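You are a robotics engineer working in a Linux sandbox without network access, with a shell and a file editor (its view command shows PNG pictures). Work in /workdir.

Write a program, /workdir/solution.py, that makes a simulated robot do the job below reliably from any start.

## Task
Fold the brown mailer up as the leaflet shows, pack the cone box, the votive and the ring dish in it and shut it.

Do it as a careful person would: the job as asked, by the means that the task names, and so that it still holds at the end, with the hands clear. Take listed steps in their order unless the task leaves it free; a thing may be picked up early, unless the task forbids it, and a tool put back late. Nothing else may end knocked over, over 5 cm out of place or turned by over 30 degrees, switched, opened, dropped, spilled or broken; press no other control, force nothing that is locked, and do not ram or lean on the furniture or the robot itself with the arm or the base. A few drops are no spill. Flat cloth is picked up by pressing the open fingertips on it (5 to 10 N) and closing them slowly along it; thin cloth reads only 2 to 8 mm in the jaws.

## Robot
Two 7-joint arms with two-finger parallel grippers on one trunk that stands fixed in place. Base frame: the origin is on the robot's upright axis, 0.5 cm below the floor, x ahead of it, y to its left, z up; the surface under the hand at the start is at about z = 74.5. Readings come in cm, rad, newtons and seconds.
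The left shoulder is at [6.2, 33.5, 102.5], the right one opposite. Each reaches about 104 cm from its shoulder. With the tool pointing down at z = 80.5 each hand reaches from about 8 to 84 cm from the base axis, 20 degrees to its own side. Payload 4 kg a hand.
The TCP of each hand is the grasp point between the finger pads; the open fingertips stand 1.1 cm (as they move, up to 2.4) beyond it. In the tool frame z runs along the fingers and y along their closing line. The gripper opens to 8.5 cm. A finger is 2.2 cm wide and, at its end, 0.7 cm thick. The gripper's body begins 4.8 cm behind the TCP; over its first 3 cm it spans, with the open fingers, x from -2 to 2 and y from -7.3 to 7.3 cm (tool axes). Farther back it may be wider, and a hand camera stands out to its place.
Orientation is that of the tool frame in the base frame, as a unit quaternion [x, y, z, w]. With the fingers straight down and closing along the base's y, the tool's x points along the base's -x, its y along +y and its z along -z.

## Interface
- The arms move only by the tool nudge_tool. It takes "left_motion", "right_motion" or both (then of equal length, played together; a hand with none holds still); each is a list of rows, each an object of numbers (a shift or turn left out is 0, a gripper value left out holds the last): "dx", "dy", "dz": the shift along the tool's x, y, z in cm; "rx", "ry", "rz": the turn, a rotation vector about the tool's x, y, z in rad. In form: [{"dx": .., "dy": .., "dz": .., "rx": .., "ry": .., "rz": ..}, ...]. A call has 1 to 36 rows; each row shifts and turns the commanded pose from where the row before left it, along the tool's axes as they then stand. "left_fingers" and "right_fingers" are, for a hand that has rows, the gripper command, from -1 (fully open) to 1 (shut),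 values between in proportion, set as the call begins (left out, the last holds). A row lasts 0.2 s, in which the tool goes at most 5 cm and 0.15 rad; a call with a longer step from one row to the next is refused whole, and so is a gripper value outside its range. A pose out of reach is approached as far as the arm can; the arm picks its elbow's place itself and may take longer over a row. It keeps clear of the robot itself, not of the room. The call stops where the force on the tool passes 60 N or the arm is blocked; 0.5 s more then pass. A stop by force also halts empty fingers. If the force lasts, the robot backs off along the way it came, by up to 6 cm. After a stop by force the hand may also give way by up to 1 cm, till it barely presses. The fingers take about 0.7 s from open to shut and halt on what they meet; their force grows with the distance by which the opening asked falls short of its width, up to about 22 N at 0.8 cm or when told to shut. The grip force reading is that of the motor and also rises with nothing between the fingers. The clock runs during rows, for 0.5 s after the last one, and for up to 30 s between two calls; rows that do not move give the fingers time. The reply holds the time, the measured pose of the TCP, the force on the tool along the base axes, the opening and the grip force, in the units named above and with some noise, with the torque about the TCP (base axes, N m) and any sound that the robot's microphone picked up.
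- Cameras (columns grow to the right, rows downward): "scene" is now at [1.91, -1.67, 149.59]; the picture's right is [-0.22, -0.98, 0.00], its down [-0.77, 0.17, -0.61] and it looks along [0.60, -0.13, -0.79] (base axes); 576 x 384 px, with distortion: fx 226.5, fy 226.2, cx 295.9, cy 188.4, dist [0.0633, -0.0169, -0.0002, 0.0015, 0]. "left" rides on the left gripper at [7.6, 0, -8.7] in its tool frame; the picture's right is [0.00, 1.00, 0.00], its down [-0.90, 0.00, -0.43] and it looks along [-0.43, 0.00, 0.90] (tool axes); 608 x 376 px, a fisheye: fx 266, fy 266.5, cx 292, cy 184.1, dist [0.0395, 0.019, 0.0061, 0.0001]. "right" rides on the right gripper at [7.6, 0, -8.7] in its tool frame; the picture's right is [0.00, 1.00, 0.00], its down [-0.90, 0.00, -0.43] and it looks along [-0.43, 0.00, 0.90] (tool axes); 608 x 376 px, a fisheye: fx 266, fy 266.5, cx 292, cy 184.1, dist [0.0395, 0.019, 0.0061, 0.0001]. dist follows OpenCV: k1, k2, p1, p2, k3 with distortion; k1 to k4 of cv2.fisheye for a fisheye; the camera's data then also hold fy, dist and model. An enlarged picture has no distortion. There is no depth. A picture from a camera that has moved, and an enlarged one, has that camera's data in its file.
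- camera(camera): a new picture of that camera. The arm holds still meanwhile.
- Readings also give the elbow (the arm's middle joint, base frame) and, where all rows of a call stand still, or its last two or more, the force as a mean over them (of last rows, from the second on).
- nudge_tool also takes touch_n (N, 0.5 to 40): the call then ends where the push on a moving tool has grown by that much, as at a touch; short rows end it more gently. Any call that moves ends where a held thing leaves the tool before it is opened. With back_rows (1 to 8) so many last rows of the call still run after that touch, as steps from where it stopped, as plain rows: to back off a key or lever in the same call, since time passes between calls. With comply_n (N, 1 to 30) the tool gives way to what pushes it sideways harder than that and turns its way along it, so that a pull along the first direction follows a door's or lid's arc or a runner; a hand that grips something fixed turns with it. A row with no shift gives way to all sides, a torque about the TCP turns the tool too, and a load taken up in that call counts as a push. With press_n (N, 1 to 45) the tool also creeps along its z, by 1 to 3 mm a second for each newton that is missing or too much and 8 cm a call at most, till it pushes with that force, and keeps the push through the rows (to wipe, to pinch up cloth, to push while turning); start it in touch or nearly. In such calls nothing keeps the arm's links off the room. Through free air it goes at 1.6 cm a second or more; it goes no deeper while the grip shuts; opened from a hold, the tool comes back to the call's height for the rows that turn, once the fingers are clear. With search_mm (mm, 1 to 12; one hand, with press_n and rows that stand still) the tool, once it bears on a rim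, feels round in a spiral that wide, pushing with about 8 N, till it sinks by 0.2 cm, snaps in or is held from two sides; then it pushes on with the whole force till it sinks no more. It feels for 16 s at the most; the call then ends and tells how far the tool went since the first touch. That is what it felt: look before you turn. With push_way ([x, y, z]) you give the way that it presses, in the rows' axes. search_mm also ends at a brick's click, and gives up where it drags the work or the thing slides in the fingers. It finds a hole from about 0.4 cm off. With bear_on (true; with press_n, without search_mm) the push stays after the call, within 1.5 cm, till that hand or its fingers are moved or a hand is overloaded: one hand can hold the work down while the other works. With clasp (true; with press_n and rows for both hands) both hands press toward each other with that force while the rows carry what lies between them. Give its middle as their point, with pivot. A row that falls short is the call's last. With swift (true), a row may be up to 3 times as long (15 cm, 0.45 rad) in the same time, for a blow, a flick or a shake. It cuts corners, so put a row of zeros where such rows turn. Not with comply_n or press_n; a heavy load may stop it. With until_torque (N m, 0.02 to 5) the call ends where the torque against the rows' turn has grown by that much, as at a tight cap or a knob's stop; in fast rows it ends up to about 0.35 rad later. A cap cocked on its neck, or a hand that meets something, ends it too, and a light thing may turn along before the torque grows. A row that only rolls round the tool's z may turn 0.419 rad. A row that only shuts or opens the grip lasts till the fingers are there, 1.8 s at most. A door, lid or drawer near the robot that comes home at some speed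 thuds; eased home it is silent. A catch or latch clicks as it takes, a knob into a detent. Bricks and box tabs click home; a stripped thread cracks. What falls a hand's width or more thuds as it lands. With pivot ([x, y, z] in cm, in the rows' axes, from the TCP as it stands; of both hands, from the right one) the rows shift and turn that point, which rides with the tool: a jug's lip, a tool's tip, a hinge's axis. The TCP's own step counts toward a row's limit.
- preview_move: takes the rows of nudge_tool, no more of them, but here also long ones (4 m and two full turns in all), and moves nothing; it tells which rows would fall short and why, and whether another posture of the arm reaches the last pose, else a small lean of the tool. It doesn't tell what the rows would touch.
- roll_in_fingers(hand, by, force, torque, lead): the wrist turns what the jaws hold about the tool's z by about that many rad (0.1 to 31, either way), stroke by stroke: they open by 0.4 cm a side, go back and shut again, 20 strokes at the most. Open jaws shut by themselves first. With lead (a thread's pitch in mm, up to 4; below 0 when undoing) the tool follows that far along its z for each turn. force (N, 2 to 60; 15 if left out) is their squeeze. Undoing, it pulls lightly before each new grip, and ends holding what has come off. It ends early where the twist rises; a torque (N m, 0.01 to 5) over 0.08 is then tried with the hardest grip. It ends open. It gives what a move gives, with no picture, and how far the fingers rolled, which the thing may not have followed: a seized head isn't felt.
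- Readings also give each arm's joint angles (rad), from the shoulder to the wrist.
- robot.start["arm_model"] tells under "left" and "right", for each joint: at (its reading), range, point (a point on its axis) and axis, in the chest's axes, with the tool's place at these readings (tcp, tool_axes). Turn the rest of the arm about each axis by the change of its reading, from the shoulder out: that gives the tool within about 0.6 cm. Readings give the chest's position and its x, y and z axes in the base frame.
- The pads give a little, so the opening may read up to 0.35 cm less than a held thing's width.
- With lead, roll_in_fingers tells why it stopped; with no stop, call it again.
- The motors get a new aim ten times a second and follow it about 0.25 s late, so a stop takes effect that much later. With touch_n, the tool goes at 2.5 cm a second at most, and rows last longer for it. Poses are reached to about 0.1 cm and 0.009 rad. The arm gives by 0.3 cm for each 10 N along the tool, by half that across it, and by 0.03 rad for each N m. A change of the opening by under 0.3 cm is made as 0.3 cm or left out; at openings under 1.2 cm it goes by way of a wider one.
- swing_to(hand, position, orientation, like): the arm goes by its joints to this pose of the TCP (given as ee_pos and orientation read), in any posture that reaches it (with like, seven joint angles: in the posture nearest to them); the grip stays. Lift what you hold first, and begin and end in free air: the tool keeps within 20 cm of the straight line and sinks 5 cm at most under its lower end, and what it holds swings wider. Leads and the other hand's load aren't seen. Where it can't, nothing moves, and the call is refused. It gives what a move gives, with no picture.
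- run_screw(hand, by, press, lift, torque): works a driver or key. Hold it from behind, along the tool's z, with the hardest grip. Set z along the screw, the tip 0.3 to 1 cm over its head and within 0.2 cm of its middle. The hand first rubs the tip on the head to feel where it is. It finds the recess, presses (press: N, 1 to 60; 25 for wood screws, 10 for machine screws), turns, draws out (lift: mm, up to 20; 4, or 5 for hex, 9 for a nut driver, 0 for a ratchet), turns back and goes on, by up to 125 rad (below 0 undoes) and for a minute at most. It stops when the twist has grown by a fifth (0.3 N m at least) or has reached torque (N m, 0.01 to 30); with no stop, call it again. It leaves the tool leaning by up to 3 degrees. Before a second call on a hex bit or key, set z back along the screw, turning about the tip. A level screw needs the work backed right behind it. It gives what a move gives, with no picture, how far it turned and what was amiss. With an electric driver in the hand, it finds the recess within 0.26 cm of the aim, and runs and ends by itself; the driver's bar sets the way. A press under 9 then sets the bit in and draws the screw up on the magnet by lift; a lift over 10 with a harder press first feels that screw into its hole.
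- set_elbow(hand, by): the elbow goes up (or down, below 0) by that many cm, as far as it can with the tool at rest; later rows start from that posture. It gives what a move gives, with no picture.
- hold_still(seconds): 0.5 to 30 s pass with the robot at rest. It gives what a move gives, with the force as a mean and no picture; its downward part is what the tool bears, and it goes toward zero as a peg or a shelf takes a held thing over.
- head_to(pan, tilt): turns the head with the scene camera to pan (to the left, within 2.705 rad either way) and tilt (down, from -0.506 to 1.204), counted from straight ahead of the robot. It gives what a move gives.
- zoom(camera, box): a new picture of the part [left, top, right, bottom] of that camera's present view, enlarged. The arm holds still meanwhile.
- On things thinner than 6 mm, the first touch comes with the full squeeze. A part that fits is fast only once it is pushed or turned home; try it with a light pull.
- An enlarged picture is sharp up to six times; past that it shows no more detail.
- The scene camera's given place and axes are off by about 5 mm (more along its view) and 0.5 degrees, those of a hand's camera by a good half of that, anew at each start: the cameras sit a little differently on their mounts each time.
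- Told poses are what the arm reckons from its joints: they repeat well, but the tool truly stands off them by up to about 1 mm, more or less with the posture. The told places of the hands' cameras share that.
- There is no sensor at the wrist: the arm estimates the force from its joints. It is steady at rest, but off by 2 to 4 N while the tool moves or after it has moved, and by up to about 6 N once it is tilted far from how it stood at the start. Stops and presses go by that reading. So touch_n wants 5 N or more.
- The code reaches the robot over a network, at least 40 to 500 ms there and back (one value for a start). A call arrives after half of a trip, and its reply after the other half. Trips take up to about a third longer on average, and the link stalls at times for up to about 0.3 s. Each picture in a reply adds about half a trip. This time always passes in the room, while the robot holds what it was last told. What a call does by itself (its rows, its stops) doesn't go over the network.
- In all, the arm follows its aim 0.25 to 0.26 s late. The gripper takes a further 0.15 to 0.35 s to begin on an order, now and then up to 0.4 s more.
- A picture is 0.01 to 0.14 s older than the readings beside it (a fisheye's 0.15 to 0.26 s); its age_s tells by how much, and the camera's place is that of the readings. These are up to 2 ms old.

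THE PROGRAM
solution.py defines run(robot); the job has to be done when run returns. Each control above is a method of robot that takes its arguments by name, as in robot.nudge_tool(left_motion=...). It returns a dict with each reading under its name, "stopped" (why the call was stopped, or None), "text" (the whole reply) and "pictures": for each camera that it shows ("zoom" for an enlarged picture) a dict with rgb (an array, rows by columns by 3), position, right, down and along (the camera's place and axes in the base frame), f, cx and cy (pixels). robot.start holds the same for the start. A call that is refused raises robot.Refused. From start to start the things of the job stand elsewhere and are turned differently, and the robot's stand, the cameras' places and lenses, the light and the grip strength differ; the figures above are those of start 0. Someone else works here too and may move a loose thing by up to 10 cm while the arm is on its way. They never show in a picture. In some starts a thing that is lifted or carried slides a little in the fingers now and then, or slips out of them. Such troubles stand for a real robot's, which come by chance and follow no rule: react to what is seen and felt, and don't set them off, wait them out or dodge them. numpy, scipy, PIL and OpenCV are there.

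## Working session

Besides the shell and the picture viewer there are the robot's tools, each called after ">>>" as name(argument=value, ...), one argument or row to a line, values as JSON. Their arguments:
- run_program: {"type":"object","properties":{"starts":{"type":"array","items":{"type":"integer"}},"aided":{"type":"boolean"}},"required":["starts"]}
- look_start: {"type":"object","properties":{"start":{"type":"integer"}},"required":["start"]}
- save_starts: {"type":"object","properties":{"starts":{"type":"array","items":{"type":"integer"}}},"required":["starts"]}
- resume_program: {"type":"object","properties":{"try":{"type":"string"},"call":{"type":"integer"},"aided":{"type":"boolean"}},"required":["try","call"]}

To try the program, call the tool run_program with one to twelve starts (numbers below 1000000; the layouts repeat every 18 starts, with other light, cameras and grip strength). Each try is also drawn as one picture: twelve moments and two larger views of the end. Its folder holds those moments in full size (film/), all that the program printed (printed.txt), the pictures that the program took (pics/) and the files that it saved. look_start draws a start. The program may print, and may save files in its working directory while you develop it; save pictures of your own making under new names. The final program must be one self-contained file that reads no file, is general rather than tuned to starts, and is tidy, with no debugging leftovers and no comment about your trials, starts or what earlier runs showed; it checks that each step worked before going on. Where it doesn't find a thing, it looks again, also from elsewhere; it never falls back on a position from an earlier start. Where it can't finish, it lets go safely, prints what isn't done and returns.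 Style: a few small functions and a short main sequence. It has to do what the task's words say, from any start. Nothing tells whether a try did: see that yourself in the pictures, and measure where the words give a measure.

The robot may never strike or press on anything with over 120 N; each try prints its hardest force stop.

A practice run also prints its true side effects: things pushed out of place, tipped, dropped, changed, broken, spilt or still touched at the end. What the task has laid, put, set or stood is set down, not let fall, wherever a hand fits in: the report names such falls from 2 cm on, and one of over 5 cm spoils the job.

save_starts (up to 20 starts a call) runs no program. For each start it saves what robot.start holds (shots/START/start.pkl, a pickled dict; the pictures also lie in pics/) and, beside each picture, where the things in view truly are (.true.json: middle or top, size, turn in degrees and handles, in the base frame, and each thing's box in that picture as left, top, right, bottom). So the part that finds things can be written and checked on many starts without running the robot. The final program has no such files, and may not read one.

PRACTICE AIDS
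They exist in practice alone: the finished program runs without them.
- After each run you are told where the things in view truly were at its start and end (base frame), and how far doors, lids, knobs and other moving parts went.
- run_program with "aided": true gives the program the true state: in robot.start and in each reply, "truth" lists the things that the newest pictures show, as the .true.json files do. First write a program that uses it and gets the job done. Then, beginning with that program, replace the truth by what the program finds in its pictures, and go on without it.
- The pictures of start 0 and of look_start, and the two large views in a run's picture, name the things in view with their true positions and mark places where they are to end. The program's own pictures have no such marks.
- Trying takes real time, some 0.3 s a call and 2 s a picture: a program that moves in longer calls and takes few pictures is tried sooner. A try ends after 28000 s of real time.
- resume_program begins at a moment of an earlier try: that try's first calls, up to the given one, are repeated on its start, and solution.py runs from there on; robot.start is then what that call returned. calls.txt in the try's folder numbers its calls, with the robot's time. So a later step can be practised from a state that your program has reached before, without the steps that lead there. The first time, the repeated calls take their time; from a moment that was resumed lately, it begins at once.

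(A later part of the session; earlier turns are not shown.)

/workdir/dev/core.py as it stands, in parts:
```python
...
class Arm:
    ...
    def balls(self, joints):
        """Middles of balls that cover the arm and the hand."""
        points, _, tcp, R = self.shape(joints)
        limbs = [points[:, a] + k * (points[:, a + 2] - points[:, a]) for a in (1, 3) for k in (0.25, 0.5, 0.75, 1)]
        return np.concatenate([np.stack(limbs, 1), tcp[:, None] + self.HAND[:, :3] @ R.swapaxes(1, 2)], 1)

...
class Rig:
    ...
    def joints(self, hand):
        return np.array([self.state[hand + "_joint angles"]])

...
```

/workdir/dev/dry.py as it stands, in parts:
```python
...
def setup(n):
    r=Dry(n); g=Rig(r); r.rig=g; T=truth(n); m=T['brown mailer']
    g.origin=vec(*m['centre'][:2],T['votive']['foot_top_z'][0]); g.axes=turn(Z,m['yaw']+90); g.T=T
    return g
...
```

```bash
cd /workdir; cat runs/071_start1/joints.txt | cut -c1-200; dev/l 71 10 | cut -c1-170 | sed -n 1,200p | grep -n -E 'pry|crease|edge|check|pin|hold_down|survey off' | head -90
```

```text
1 park G l 0.89,0.43,0.03,1.20,-0.01,1.51,2.28 e 17,19,141 r 0.16,0.20,0.73,1.75,-0.14,1.25,-2.54 e 15,-32,144
2 park S l 0.48,0.66,-0.20,1.14,-0.09,1.36,1.61 e 29,22,136 r 0.16,0.20,0.73,1.75,-0.14,1.25,-2.54 e 15,-32,144
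3 park  l 0.47,0.66,-0.20,1.14,-0.09,1.36,1.61 e 29,22,136 r 0.16,0.20,0.73,1.75,-0.14,1.25,-2.54 e 15,-32,144
4 park G l 0.47,0.66,-0.20,1.14,-0.09,1.36,1.61 e 29,22,136 r 0.16,0.20,0.73,1.75,-0.14,1.25,-2.54 e 15,-32,144
5 park S l 0.47,0.66,-0.20,1.14,-0.09,1.36,1.61 e 29,22,136 r 0.06,-0.12,0.52,2.08,-0.13,1.17,-1.25 e 1,-34,144
6 park S l 0.47,0.66,-0.20,1.14,-0.09,1.36,1.61 e 29,22,136 r 0.19,-0.49,0.24,2.35,-0.02,1.15,-0.34 e -13,-37,140
36:   survey off [-0.01 -0.02  0.04] 0.44137934048004085 origin [55.31 20.22 73.26] wall (array([-0.53,  0.85,  0.  ]), np.float64(-50.60327950636075))
39:32 hold_down G r[-0.6,-21.7,24.3]w8.09/0 F[-1,1,-1] M=0.0,0.0,0.2y0t0
41:33 hold_down S r[7.5,-1.8,12.1]w8.09/0 F[-0,-3,-2]
42:34 hold_down  r[7.4,-1.9,1.4]w8.09/0 F[-0,0,-1]
43:35 hold_down T r[7.5,-1.8,0.9]w7.75/1 F[-1,-1,1]
44:36 hold_down P r[7.8,-1.7,0.8]w8.36/13 F[-4,-4,23] M=0.2,0.0,0.2y0t0
45:  pin [0.12 0.1  0.  ]
47:40 pry S l[-7.4,12.5,17.1]w0.00/24 F[0,-0,0] M=0.0,0.0,0.2y0t0
48:41 pry S l[-14.3,2.1,11.0]w0.00/24 F[-0,-0,-0]
49:42 pry  l[-14.3,2.1,0.7]w0.00/24 F[1,-1,-1] M=0.0,-0.2,0.2y0t0
50:43 pry T l[-14.2,2.0,0.1]w0.00/24 F[-0,-1,2]
51:44 pry  l[-13.4,2.1,0.2]w0.00/20 F[-1,-0,-1]
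52:45 pry  l[-13.4,2.1,0.1]w0.00/20 F[-1,-1,1]
53:  edge 0.01 z 0.03 bite 0.15 missing 16.4
54:46 pry  l[-13.3,2.1,0.1]w0.00/20 F[-8,-1,3] M=0.0,-0.2,0.2y-1t0
55:  edge -0.01 z 0.01 bite 0.65 missing 9.1
56:47 pry  l[-13.0,2.1,0.1]w0.00/20 F[-12,-1,4] M=0.2,-0.2,0.2y0t0
57:  edge -0.09 z 0.01 bite 1.11 missing 5.3
58:48 pry  l[-12.9,2.1,0.2]w0.00/20 F[-15,-0,5] M=0.2,-0.2,0.2y-1t0
59:  edge -0.12 z 0.05 bite 1.37 missing 1.7
60:49 pry  l[-13.1,2.1,0.2]w0.00/20 F[-19,0,10]
61:  edge -0.10 z 0.04 bite 1.46 missing -2.3
62:50 pry  l[-9.4,2.1,4.9]w0.00/24 F[0,0,-0] fw=6 M=0.2,-0.2,0.2y-2t0
63:51 pry W l[-9.6,2.4,5.0]w0.00/24 F[-0,0,0] r[6.5,-1.4,-1.2]w8.81/4 F[4,3,14] M=-0.2,0.0,0.2y-2t0
64:52 pry  l[-14.3,2.1,2.1]w0.00/24 F[-0,-0,0] M=1.0,-0.5,0.2y-2t0
65:53 crease  l[-3.5,6.5,3.4]w0.00/24 F[1,-0,-1]
66:54 crease W l[-3.5,6.5,3.4]w0.00/24 F[1,-0,-1] r[7.7,-1.8,-1.2]w8.81/3 F[3,3,14]
67:55 crease  l[-11.0,6.5,4.2]w0.00/24 F[-1,-0,-1]
68:56 crease  l[-11.0,6.6,11.0]w0.00/24 F[0,-1,-1] M=1.0,-0.2,0.2y-2t0
69:  check fold_front_wall 1.00
71:58 pry S l[-14.3,2.1,11.0]w0.00/24 F[0,-0,-0] M=1.0,-0.5,0.2y-2t0
72:59 pry  l[-14.3,2.2,0.7]w0.00/24 F[-0,-0,0]
73:60 pry T l[-14.3,2.1,0.1]w0.00/24 F[-0,-0,-0]
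74:61 pry  l[-13.3,2.1,0.2]w0.00/24 F[-0,-1,-1]
75:62 pry  l[-13.2,2.1,0.1]w0.00/24 F[-2,-0,2]
76:  edge -0.05 z -0.01 bite 0.15 missing 16.3
77:63 pry  l[-12.7,2.1,0.1]w0.00/24 F[-2,-1,3]
78:  edge -0.53 z 0.01 bite 0.65 missing 16.3
79:64 pry  l[-12.3,2.1,0.1]w0.00/20 F[-4,-1,3]
80:  edge -0.98 z 0.00 bite 1.15 missing 14.7
81:65 pry  l[-12.1,2.1,0.1]w0.00/20 F[-8,-0,5] M=1.0,-0.5,0.2y-3t0
82:  edge -1.16 z -0.01 bite 1.65 missing 9.8
83:66 pry  l[-11.7,2.2,0.1]w0.00/20 F[-9,3,6] M=1.5,-0.5,0.2y-5t0
84:  edge -1.45 z 0.00 bite 2.14 missing 9.1
85:67 pry  l[-11.3,2.3,0.1]w0.00/20 F[-9,3,6] M=1.8,-0.8,0.2y-6t0
86:  edge -1.93 z -0.02 bite 2.60 missing 8.9
87:68 pry  l[-10.9,2.2,0.1]w0.00/20 F[-9,3,5] M=2.2,-0.8,0.2y-6t0
88:  edge -2.39 z -0.01 bite 3.04 missing 9.5
89:69 pry  l[-10.5,2.2,0.1]w0.00/20 F[-12,2,6] M=2.5,-0.8,0.2y-6t0
90:  edge -2.69 z -0.03 bite 3.52 missing 6.5
91:70 pry  l[-10.2,2.1,0.1]w0.00/20 F[-11,3,6] M=3.0,-0.8,0.2y-5t0
92:71 pry  l[-7.2,2.0,4.7]w0.00/24 F[-4,-1,-2] fw=57 M=3.2,-0.8,0.2y-7t0
93:72 pry W l[-7.2,1.9,4.7]w0.00/24 F[-4,-1,-2] r[7.7,-1.8,-1.4]w8.81/1 F[4,0,10] M=3.2,-0.8,0.2y-6t0
94:73 pry  l[-14.3,2.1,2.0]w0.00/24 F[-0,-1,-1] fw=28
95:74 crease  l[-3.6,6.4,3.3]w0.00/24 F[0,-1,-0]
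96:75 crease W l[-3.6,6.4,3.4]w0.00/24 F[0,-1,-0] r[7.7,-1.8,-1.5]w8.81/1 F[3,0,11]
97:76 crease  l[-11.1,6.5,4.1]w0.00/24 F[0,1,-0]
98:77 crease  l[-11.1,6.4,10.9]w0.00/24 F[-1,-0,-1]
99:  check fold_front_wall -1.00
115:  check fold_front_ear 1.00
132:  check fold_front_ear 1.00
149:  check fold_front_ear 1.00
```

```bash
cd /workdir; for r in "70 0" "71 3"; do dev/l $r | cut -c1-150 | grep -E 'pry|crease|edge|check|pin|hold_down|survey off' | head -48 | grep -v -E 'pry S|pry T'; done
```

```text
   survey off [0.11 0.13 0.11] 0.028526693379525805 origin [ 46.6  -16.24  74.39] wall (array([-0.02,  1.  ,  0.  ]), np.float64(-53.29496699666919))
36 hold_down  r[0.0,-16.7,22.1]w0.00/13 F[-1,-1,1] M=0.0,0.2,0.2y0t0
37 hold_down G r[0.0,-16.9,23.3]w8.05/0 F[-1,-1,1]
38 hold_down S r[7.5,-1.9,12.0]w8.05/0 F[-2,1,-0]
39 hold_down  r[7.5,-1.7,1.4]w8.05/0 F[-1,-1,2]
40 hold_down T r[7.5,-1.7,0.8]w8.05/0 F[0,-0,2]
41 hold_down P r[7.7,-1.7,0.7]w8.67/19 F[-6,1,36]
  pin [-0.65 -0.72  0.  ] 0.78
45 pry  l[-0.3,22.2,22.1]w0.00/18 F[-0,1,0] M=0.0,0.0,0.2y0t0
46 pry G l[-0.3,22.2,22.1]w0.00/18 F[-0,2,-0]
49 pry  l[-14.2,2.1,0.7]w0.00/18 F[-0,2,-0]
51 pry  l[-13.3,2.1,0.2]w0.00/18 F[-2,2,-2]
52 pry  l[-13.3,2.1,0.2]w0.00/18 F[-3,-0,2]
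  edge -0.00 z -0.01 bite 0.15 missing 15.5
53 pry  l[-13.3,2.1,0.2]w0.00/11 F[-9,0,3]
  edge -0.00 z -0.01 bite 0.65 missing 9.1
54 pry  l[-13.3,2.1,0.2]w0.00/12 F[-14,2,5]
  edge -0.01 z 0.00 bite 1.10 missing 4.6
55 pry  l[-13.3,2.1,0.2]w0.00/12 F[-16,3,7]
  edge -0.02 z 0.00 bite 1.33 missing 2.2
56 pry  l[-13.0,2.1,0.2]w0.00/12 F[-15,3,3] M=0.5,0.0,0.2y0t0
  edge -0.13 z 0.02 bite 1.44 missing 3.5
57 pry  l[-13.0,2.0,0.2]w0.00/12 F[-16,2,6] M=0.5,0.0,0.2y1t0
  edge -0.19 z 0.04 bite 1.62 missing 2.1
58 pry  l[-13.1,2.0,0.2]w0.00/12 F[-18,2,7] M=0.2,0.0,0.2y1t0
  edge -0.18 z 0.02 bite 1.73 missing 0.4
59 pry  l[-9.9,2.1,5.4]w0.00/12 F[-13,4,9] fw=57 M=0.8,0.0,0.2y0t0
60 pry W l[-10.1,1.9,5.4]w0.00/12 F[-12,4,9] r[7.6,-1.7,0.6]w8.64/18 F[-1,0,38] fw=58 M=0.5,0.0,0.2y1t0
61 pry  l[-14.2,2.2,2.0]w0.00/18 F[0,1,-1] fw=29
62 crease  l[-3.8,6.5,3.6]w0.00/17 F[-6,2,3] fw=135 lfe=-1
63 crease W l[-3.7,6.5,3.6]w0.00/18 F[-5,2,2] r[7.6,-1.7,0.6]w8.64/17 F[-1,0,39] fw=136 lfe=-3
64 crease  l[-11.1,6.6,4.2]w0.00/18 F[1,1,-2] fw=79 lfe=-1
65 crease  l[-11.2,6.6,11.0]w0.00/17 F[0,0,-1] rfe=-1
  check fold_front_wall -1.00
  check fold_front_ear -1.00
86 pry  l[-9.9,6.2,11.0]w0.00/17 F[-1,-0,-1]
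87 pry G l[-9.9,6.2,11.0]w0.00/17 F[-1,0,-1]
91 pry  l[8.8,16.9,0.7]w0.00/18 F[2,1,-0]
93 pry  l[8.9,16.2,0.4]w0.00/12 F[-1,10,6]
94 pry  l[8.9,16.3,0.4]w0.00/12 F[-1,7,6]
  edge 0.01 z 0.16 bite 0.15 missing 0.7
   survey off [0.01 0.02 0.03] 0.36186634611779867 origin [47.5  -6.52 74.87] wall (array([-0.09,  1.  ,  0.  ]), np.float64(-49.321087467541204))
29 hold_down G r[-0.6,-22.0,22.8]w8.06/0 F[0,0,1] M=0.0,0.0,0.2y0t0
30 hold_down S r[7.5,-1.9,12.1]w8.06/0 F[0,1,3]
31 hold_down  r[7.5,-1.8,1.3]w8.06/0 F[-1,0,2]
32 hold_down T r[7.5,-1.8,0.8]w8.06/0 F[-0,0,3]
33 hold_down P r[7.7,-1.7,0.7]w8.60/17 F[-5,1,33]
  pin [-0.02  0.05  0.  ]
39 pry  l[-14.3,2.1,0.7]w0.00/15 F[-1,0,1]
41 pry  l[-13.4,2.1,0.2]w0.00/15 F[-4,0,1]
42 pry  l[-13.4,2.1,0.1]w0.00/16 F[-2,0,2]
  edge -0.01 z -0.02 bite 0.15 missing 16.1
43 pry  l[-13.4,2.1,0.1]w0.00/16 F[-10,0,4]
  edge -0.01 z -0.02 bite 0.65 missing 8.8
44 pry  l[-13.3,2.2,0.1]w0.00/16 F[-15,2,6] M=0.0,0.0,0.2y-1t0
  edge -0.03 z -0.02 bite 1.09 missing 3.7
45 pry  l[-13.2,2.2,0.2]w0.00/16 F[-16,2,6] M=0.2,0.0,0.2y-1t0
  edge -0.07 z 0.01 bite 1.28 missing 2.9
46 pry  l[-13.0,2.2,0.1]w0.00/16 F[-15,2,6] M=0.2,0.0,0.2y0t0
  edge -0.19 z -0.02 bite 1.42 missing 3.4
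47 pry  l[-13.1,2.1,0.1]w0.00/16 F[-18,2,9]
  edge -0.22 z -0.02 bite 1.59 missing 0.6
48 pry  l[-9.3,2.0,5.0]w0.00/15 F[-0,-0,1] fw=2 M=0.8,0.0,0.2y-1t0
49 pry W l[-9.6,1.9,5.0]w0.00/15 F[-0,-0,1] r[7.7,-1.8,0.6]w8.71/22 F[-1,2,40] M=0.5,0.0,0.2y-1t0
50 pry  l[-14.3,2.1,2.0]w0.00/15 F[-1,-0,1]
51 crease  l[-3.6,6.5,3.3]w0.00/15 F[0,-0,2]
52 crease W l[-3.6,6.5,3.3]w0.00/15 F[0,-1,2] r[7.7,-1.8,0.6]w8.71/22 F[-1,1,40]
53 crease  l[-11.1,6.5,4.2]w0.00/15 F[-0,1,0]
54 crease  l[-11.1,6.6,10.9]w0.00/16 F[0,1,0]
  check fold_front_wall 1.00
57 pry  l[-14.3,2.1,0.7]w0.00/15 F[-0,0,0]
59 pry  l[-13.2,2.1,0.2]w0.00/15 F[-0,1,0]
60 pry  l[-13.2,2.1,0.1]w0.00/15 F[-1,-0,3]
  edge -0.05 z -0.01 bite 0.15 missing 17.0
61 pry  l[-12.8,2.2,0.1]w0.00/16 F[-3,1,4]
  edge -0.36 z -0.01 bite 0.65 missing 15.1
62 pry  l[-12.8,2.2,0.1]w0.00/15 F[-10,1,6]
  edge -0.37 z 0.01 bite 1.15 missing 8.5
63 pry  l[-12.8,2.2,0.2]w0.00/16 F[-14,1,7]
  edge -0.37 z 0.02 bite 1.57 missing 4.3
64 pry  l[-12.8,2.2,0.1]w0.00/16 F[-17,1,7]
  edge -0.39 z 0.01 bite 1.79 missing 1.6
65 pry  l[-12.8,2.2,0.1]w0.00/16 F[-18,2,7]
  edge -0.40 z 0.01 bite 1.87 missing 0.7
```

View /workdir/runs/071_start10/film/06_155s.png

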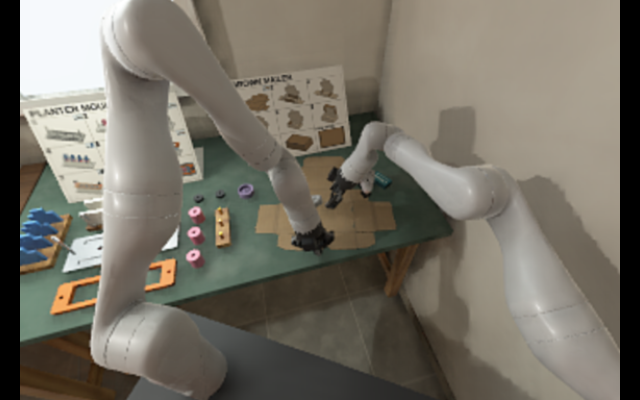

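```bash
cd /workdir; cat dev/dry.py dev/dry2.py dev/d18 tmp/d7.py
```

```text
"""kinematic stand-in for the robot"""
import pickle, json, glob, sys, time
src = ''.join(open(f'/workdir/dev/{n}.py').read() for n in ('core','see','fold','pack','main') if glob.glob(f'/workdir/dev/{n}.py'))
exec(compile(src,'src','exec'))
np.set_printoptions(precision=2, suppress=True, linewidth=200)
def log(*a): pass
def truth(n):
    T={}
    for f in glob.glob(f'/workdir/shots/{n}/pics/*.true.json'):
        d=json.load(open(f)); d=d if isinstance(d,list) else d.get('things',d)
        for t in d: T[t['name']]=t
    return T
class Dry:
    class Refused(Exception): pass
    def __init__(s,n):
        s.start=pickle.load(open(f'/workdir/shots/{n}/start.pkl','rb')); s.st={k:v for k,v in s.start.items()}
        s.arms={h:Arm(s.start['arm_model'][h],vec(*s.start['chest position'])) for h in SIDE}; s.st['text']='click'; s.st['stopped']=None; s.rig=None; s.worst=99
    def put(s,h,p,R,q):
        s.st[h+'_ee_pos']=list(p); s.st[h+'_orientation']=list(Rotation.from_matrix(R).as_quat()); s.st[h+'_joint angles']=list(q)
    def nudge_tool(s,**k):
        s.st['stopped']=None
        for h in SIDE:
            if h+'_fingers' in k: s.st[h+'_gripper_width']=max(0.2,4.25*(1-k[h+'_fingers']))
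            rs=k.get(h+'_motion',[])
            if 'touch_n' in k: rs=rs[:int(len(rs)*0.55)]; s.st['stopped']='force'
            for r in rs:
                p=vec(*s.st[h+'_ee_pos']); R=Rotation.from_quat(s.st[h+'_orientation']).as_matrix()
                d=[r.get(a,0) for a in ('dx','dy','dz','rx','ry','rz')]
                p=p+R@d[:3]; R=R@Rotation.from_rotvec(d[3:]).as_matrix()
                q,m=s.arms[h].solve((p,R),np.array([s.st[h+'_joint angles']]),3)
                s.put(h,p,R,q[0])
                w=s.rig.room(h,q)[0] if m[0]<0.02 else -20
                if w<s.worst:
                    import traceback
                    s.worst=w; s.why='/'.join([f.name for f in traceback.extract_stack()][-6:-3])+'.'+h[0]+' '+str(min(parts(s.rig,h,q).items(),key=lambda kv:np.ravel(kv[1])[0]))
        return dict(s.st)
    def swing_to(s,hand,position,orientation,like):
        s.st['stopped']=None; s.put(hand,position,Rotation.from_quat(orientation).as_matrix(),like); return dict(s.st)
    def hold_still(s,seconds): s.st['stopped']=None; return dict(s.st)
def parts(g,hand,joints):
    arm, other = g.arms[hand], OTHER[hand]
    balls, others = arm.balls(joints), g.arms[other].balls(g.joints(other))[0]
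    x, y, z = balls.transpose(2, 0, 1)
    D=cdist(balls.reshape(-1, 3), others) - Arm.RADII
    gaps = dict(wall=balls @ g.wall[0] - g.wall[1], mast=np.hypot(x + 2, y) - 8, bar=np.maximum(x - 14, z - 90), other=D.min(1).reshape(x.shape) - 1)
    out={k:(round((v-Arm.RADII).min(),1),int((v-Arm.RADII).argmin())) for k,v in gaps.items()}
    out['other']+=(int(D[out['other'][1]].argmin()),)
    out['play']=round(25*arm.play(joints)[0],1); return {k:tuple(map(float,v)) if isinstance(v,tuple) else float(v) for k,v in out.items()}
def explain(g,hand,path):
    route,room=g.route(hand,path); print('room',room)
    arm=g.arms[hand]; q=route[-1:]
    for j in route: print(' swing',j,parts(g,hand,j[None]))
    for i,pose in enumerate(in_steps([[g.to_base(p) for p in path]],4.0)[0]):
        q,m=arm.solve(pose,q,2)
        if i%3==0: print(' path',q[0],m.round(3),parts(g,hand,q))
def setup(n):
    r=Dry(n); g=Rig(r); r.rig=g; T=truth(n); m=T['brown mailer']
    g.origin=vec(*m['centre'][:2],T['votive']['foot_top_z'][0]); g.axes=turn(Z,m['yaw']+90); g.T=T
    return g
def explain_rows(g,hand,path):
    arm=g.arms[hand]; q=g.joints(hand)
    for i,pose in enumerate(in_steps([[g.to_base(p) for p in [g.pose(hand),*path]]],4.0)[0]):
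        q,m=arm.solve(pose,q,2)
        if i%2==0: print(' rows',q[0],m.round(3),parts(g,hand,q))

_reach=Rig.reach
VERB=[0]
def reach(self,hand,gap,*path):
    try: _reach(self,hand,gap,*path)
    except Trouble:
        if VERB[0]: explain(self,hand,[self.above(path[0]),*path,self.above(path[-1])])
        raise
Rig.reach=reach
def from_run(g,run,call=None):
    L=open(f'/workdir/runs/{run}/joints.txt').read().strip().split('\n')
    w=(L[-1] if call is None else [l for l in L if l.startswith(f'{call} ')][0]).split()
    for h in SIDE:
        q=np.array([[float(x) for x in w[w.index(h[0])+1].split(',')]]); _,_,p,R=g.arms[h].shape(q); g.robot.put(h,p[0],R[0],q[0])
    g.state=dict(g.robot.st); g.aim={h:g.reading(h) for h in SIDE}
exec(open('/workdir/dev/dry.py').read())
import traceback
R=[]; THR=1.5; ROOMS=[]
def reach(self, hand, gap, *path):
    self.rise(hand); self.grip(hand, gap)
    full=[self.above(path[0]), *path, self.above(path[-1])]
    route, room = self.route(hand, path); st=traceback.extract_stack(); name=st[-2].name if st[-2].name!='pry' else st[-3].name
    ROOMS.append((room,name.replace('fold_','')+'.'+hand[0]))
    if room<THR:
        arm=self.arms[hand]; q=route[-1:]; W=[(v if not isinstance(v,tuple) else v[0],'S'+k,v) for j in route for k,v in parts(self,hand,j[None]).items()]
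        for pose in in_steps([[self.to_base(p) for p in full]],4.0)[0]:
            q,m=arm.solve(pose,q,2); W+=[(v if not isinstance(v,tuple) else v[0],k,v) for k,v in parts(self,hand,q).items()]+([(-20,'miss',float(m[0].round(2)))] if m[0]>0.05 else [])
        R.append(f"{ROOMS[-1][1]} {room:.1f} {min(W,key=lambda w:w[0])[1:]};".replace('.0,',',').replace("'",''))
    for joints, position, axes in zip(route, *self.arms[hand].shape(route)[2:]):
        self.take(self.robot.swing_to(hand=hand, position=position.tolist(), like=joints.tolist(), orientation=Rotation.from_matrix(axes).as_quat().tolist()))
        self.aim[hand] = self.reading(hand)
    self.move(hand, path[0])
Rig.reach=reach
#!/bin/bash
cd /workdir; export OMP_NUM_THREADS=1; python3 tmp/d7.py 0 1 2 3 4 5 6 7 8 > tmp/o0 2>&1 & python3 tmp/d7.py 9 10 11 12 13 14 15 16 17 > tmp/o1 2>&1; wait; cat tmp/o0 tmp/o1 | sed 's/\. / /g; s/\.\]/]/g; s/\[ */[/g; s/  */ /g'
exec(open('/workdir/dev/dry2.py').read()); THR=0.5
def search(v,shape,mid,r=100): return (g.true,1) if shape is BLANK else (None,float(np.linalg.norm(vec(*g.T[shape.name]['centre'][:2])-mid[:2])<r))
def find(g,e,shape,views):
    if shape is BLANK: return g.true[0].copy(),g.true[1]
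    t=g.T[shape.name]; return vec(*t['centre'][:2],g.origin[2]),turn(Z,t['yaw']+90*(shape is CONE_BOX))
Eyes.look=lambda s,*c: s.first
Eyes.fit=lambda s,v,sh,pose,**k:(pose,99)
def fold(rig,eyes,step,hand,*a): step(rig,hand)
_put,_pick=put,pick
def pick(g,e,shape,plan): g.cur=shape; return _pick(g,e,shape,plan) or True
def put(g,plan):
    _put(g,plan); P,Q=plan.path[-1]; Q=Q@plan.grasp[1].T; P=P-Q@plan.grasp[0]; p,Rr=g.to_base((P,Q)); g.T[g.cur.name]=dict(centre=p,yaw=heading(Rr[:,0])-90*(g.cur is CONE_BOX))
    if len(plan.path)==6: R.append(f'[{g.cur.name[:4]} {plan.hand[0]} {plan.pose[0][:2].round()} y{heading(plan.pose[1][:,0]):.0f} l{np.degrees(np.arccos(-plan.grasp[1][2,2])):.0f}'+(f' STAGE {P[:2].round()}]' if len(plan.path)==6 else ']'))
def log(*a):
    if a[0]=='spot': R.append(f'S{a[1][0][:2]}{a[1][1]}')
_bare=bare; _plans=plans; LAST=[]
def plans(*a): LAST[:]=a; return _plans(*a)
def cause(self,hand,path):
    route, room = self.route(hand, path); arm=self.arms[hand]; q=route[-1:]; W=[(v if not isinstance(v,tuple) else v[0],'S'+k,v) for j in route for k,v in parts(self,hand,j[None]).items()]
    for i,pose in enumerate(in_steps([[self.to_base(p) for p in [self.above(path[0]), *path, self.above(path[-1])]]],4.0)[0]):
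        q,m=arm.solve(pose,q,2); W+=[(v if not isinstance(v,tuple) else v[0],k+str(i),v) for k,v in parts(self,hand,q).items()]+([(-99+i,'miss'+str(i),0)] if m[0]>0.05 else [])
    w=min(W,key=lambda w:w[0]); return f"{room:.0f}{w[1]}"+(f"b{w[2][1]:.0f}" if isinstance(w[2],tuple) else '')
for n in map(int,sys.argv[1:]):
    g=setup(n); g.true=g.origin.copy(),g.axes.copy(); T0=dict(g.T); R.clear(); t=time.time()
    def bare(views,P):
        L=(P-g.true[0])@g.true[1]
        return _bare(views,P) if P.ndim>2 else _bare(views,P)|np.array([cv2.pointPolygonTest(np.float32(1.08*BLANK.outline),(float(a),float(b)),False)>0 for a,b,_ in L])|np.any([(np.linalg.norm((P-T0[x.shape.name]['centre'])[:,:2],axis=1)<4.6)&(g.T[x.shape.name] is not T0[x.shape.name]) for x in GOODS],0)
    try: job(g,Eyes(g.robot))
    except Trouble as x: 
        P=list(_plans(*LAST)); R.append(f'FAIL {x} {LAST[1][:2].round()} y{LAST[2]:.0f} spots {len(LAST[3])} plans {len(P)}: '+' '.join(f"{p.hand[0]}{len(p.path)}:{cause(g,p.hand,p.path[3:0:-1]+p.path)}" for p in P[:10]))
    print(n,g.true[0][:2].round(),'>',g.origin[:2].round(),round(heading(g.axes[:,0])),*R,'worst %.1f %s'%(g.robot.worst,g.robot.why) if g.robot.worst<0 else '',flush=True)
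```

```bash
cd /workdir; cat > tmp/q.py <<'E'
exec(open('/workdir/dev/dry2.py').read())
g=setup(1); arm=g.arms['right']
print(arm.model['point'])
for q in ([0.06,-0.12,0.52,2.08,-0.13,1.17,-1.25],[0.19,-0.49,0.24,2.35,-0.02,1.15,-0.34],[0.22,-0.78,-0.57,2.39,-0.15,1.26,0.26]):
    b=arm.balls(np.array([q]))[0]; print(b[[3,7,8,9,12,16]].round(0).tolist())
import glob
Q=[]
for f in glob.glob('/workdir/runs/0[67]*/joints.txt'):
    for l in open(f):
        w=l.split()
        for h in 'lr':
            i=w.index(h); Q.append([float(x) for x in w[i+1].split(',')]+[float(x) for x in w[i+3].split(',')])
Q=np.array(Q); print(Q.min(0),Q.max(0))
E
python3 tmp/q.py
```

```text
[[  6.   -33.   -12.84]
 [  6.09 -33.53   0.  ]
 [ 10.22 -33.49  20.64]
 [ 14.59 -32.29  41.19]
 [ 31.22 -42.98  34.55]
 [ 39.51 -48.67  31.22]
 [ 39.52 -48.65  14.47]]
[[1.0, -34.0, 144.0], [28.0, -45.0, 132.0], [29.0, -44.0, 123.0], [29.0, -43.0, 114.0], [28.0, -50.0, 110.0], [30.0, -40.0, 102.0]]
[[-13.0, -37.0, 140.0], [17.0, -36.0, 130.0], [18.0, -35.0, 122.0], [19.0, -34.0, 113.0], [27.0, -37.0, 110.0], [21.0, -32.0, 100.0]]
[[-23.0, -40.0, 132.0], [2.0, -22.0, 128.0], [5.0, -23.0, 120.0], [8.0, -23.0, 111.0], [13.0, -17.0, 109.0], [11.0, -24.0, 99.0]]
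[ -0.76  -0.49  -1.04   0.19  -2.2   -0.27  -2.95 -13.   -45.   109.  ] [  1.46   1.39   1.81   2.35   1.72   1.92   2.96  43.    54.   144.  ]
```

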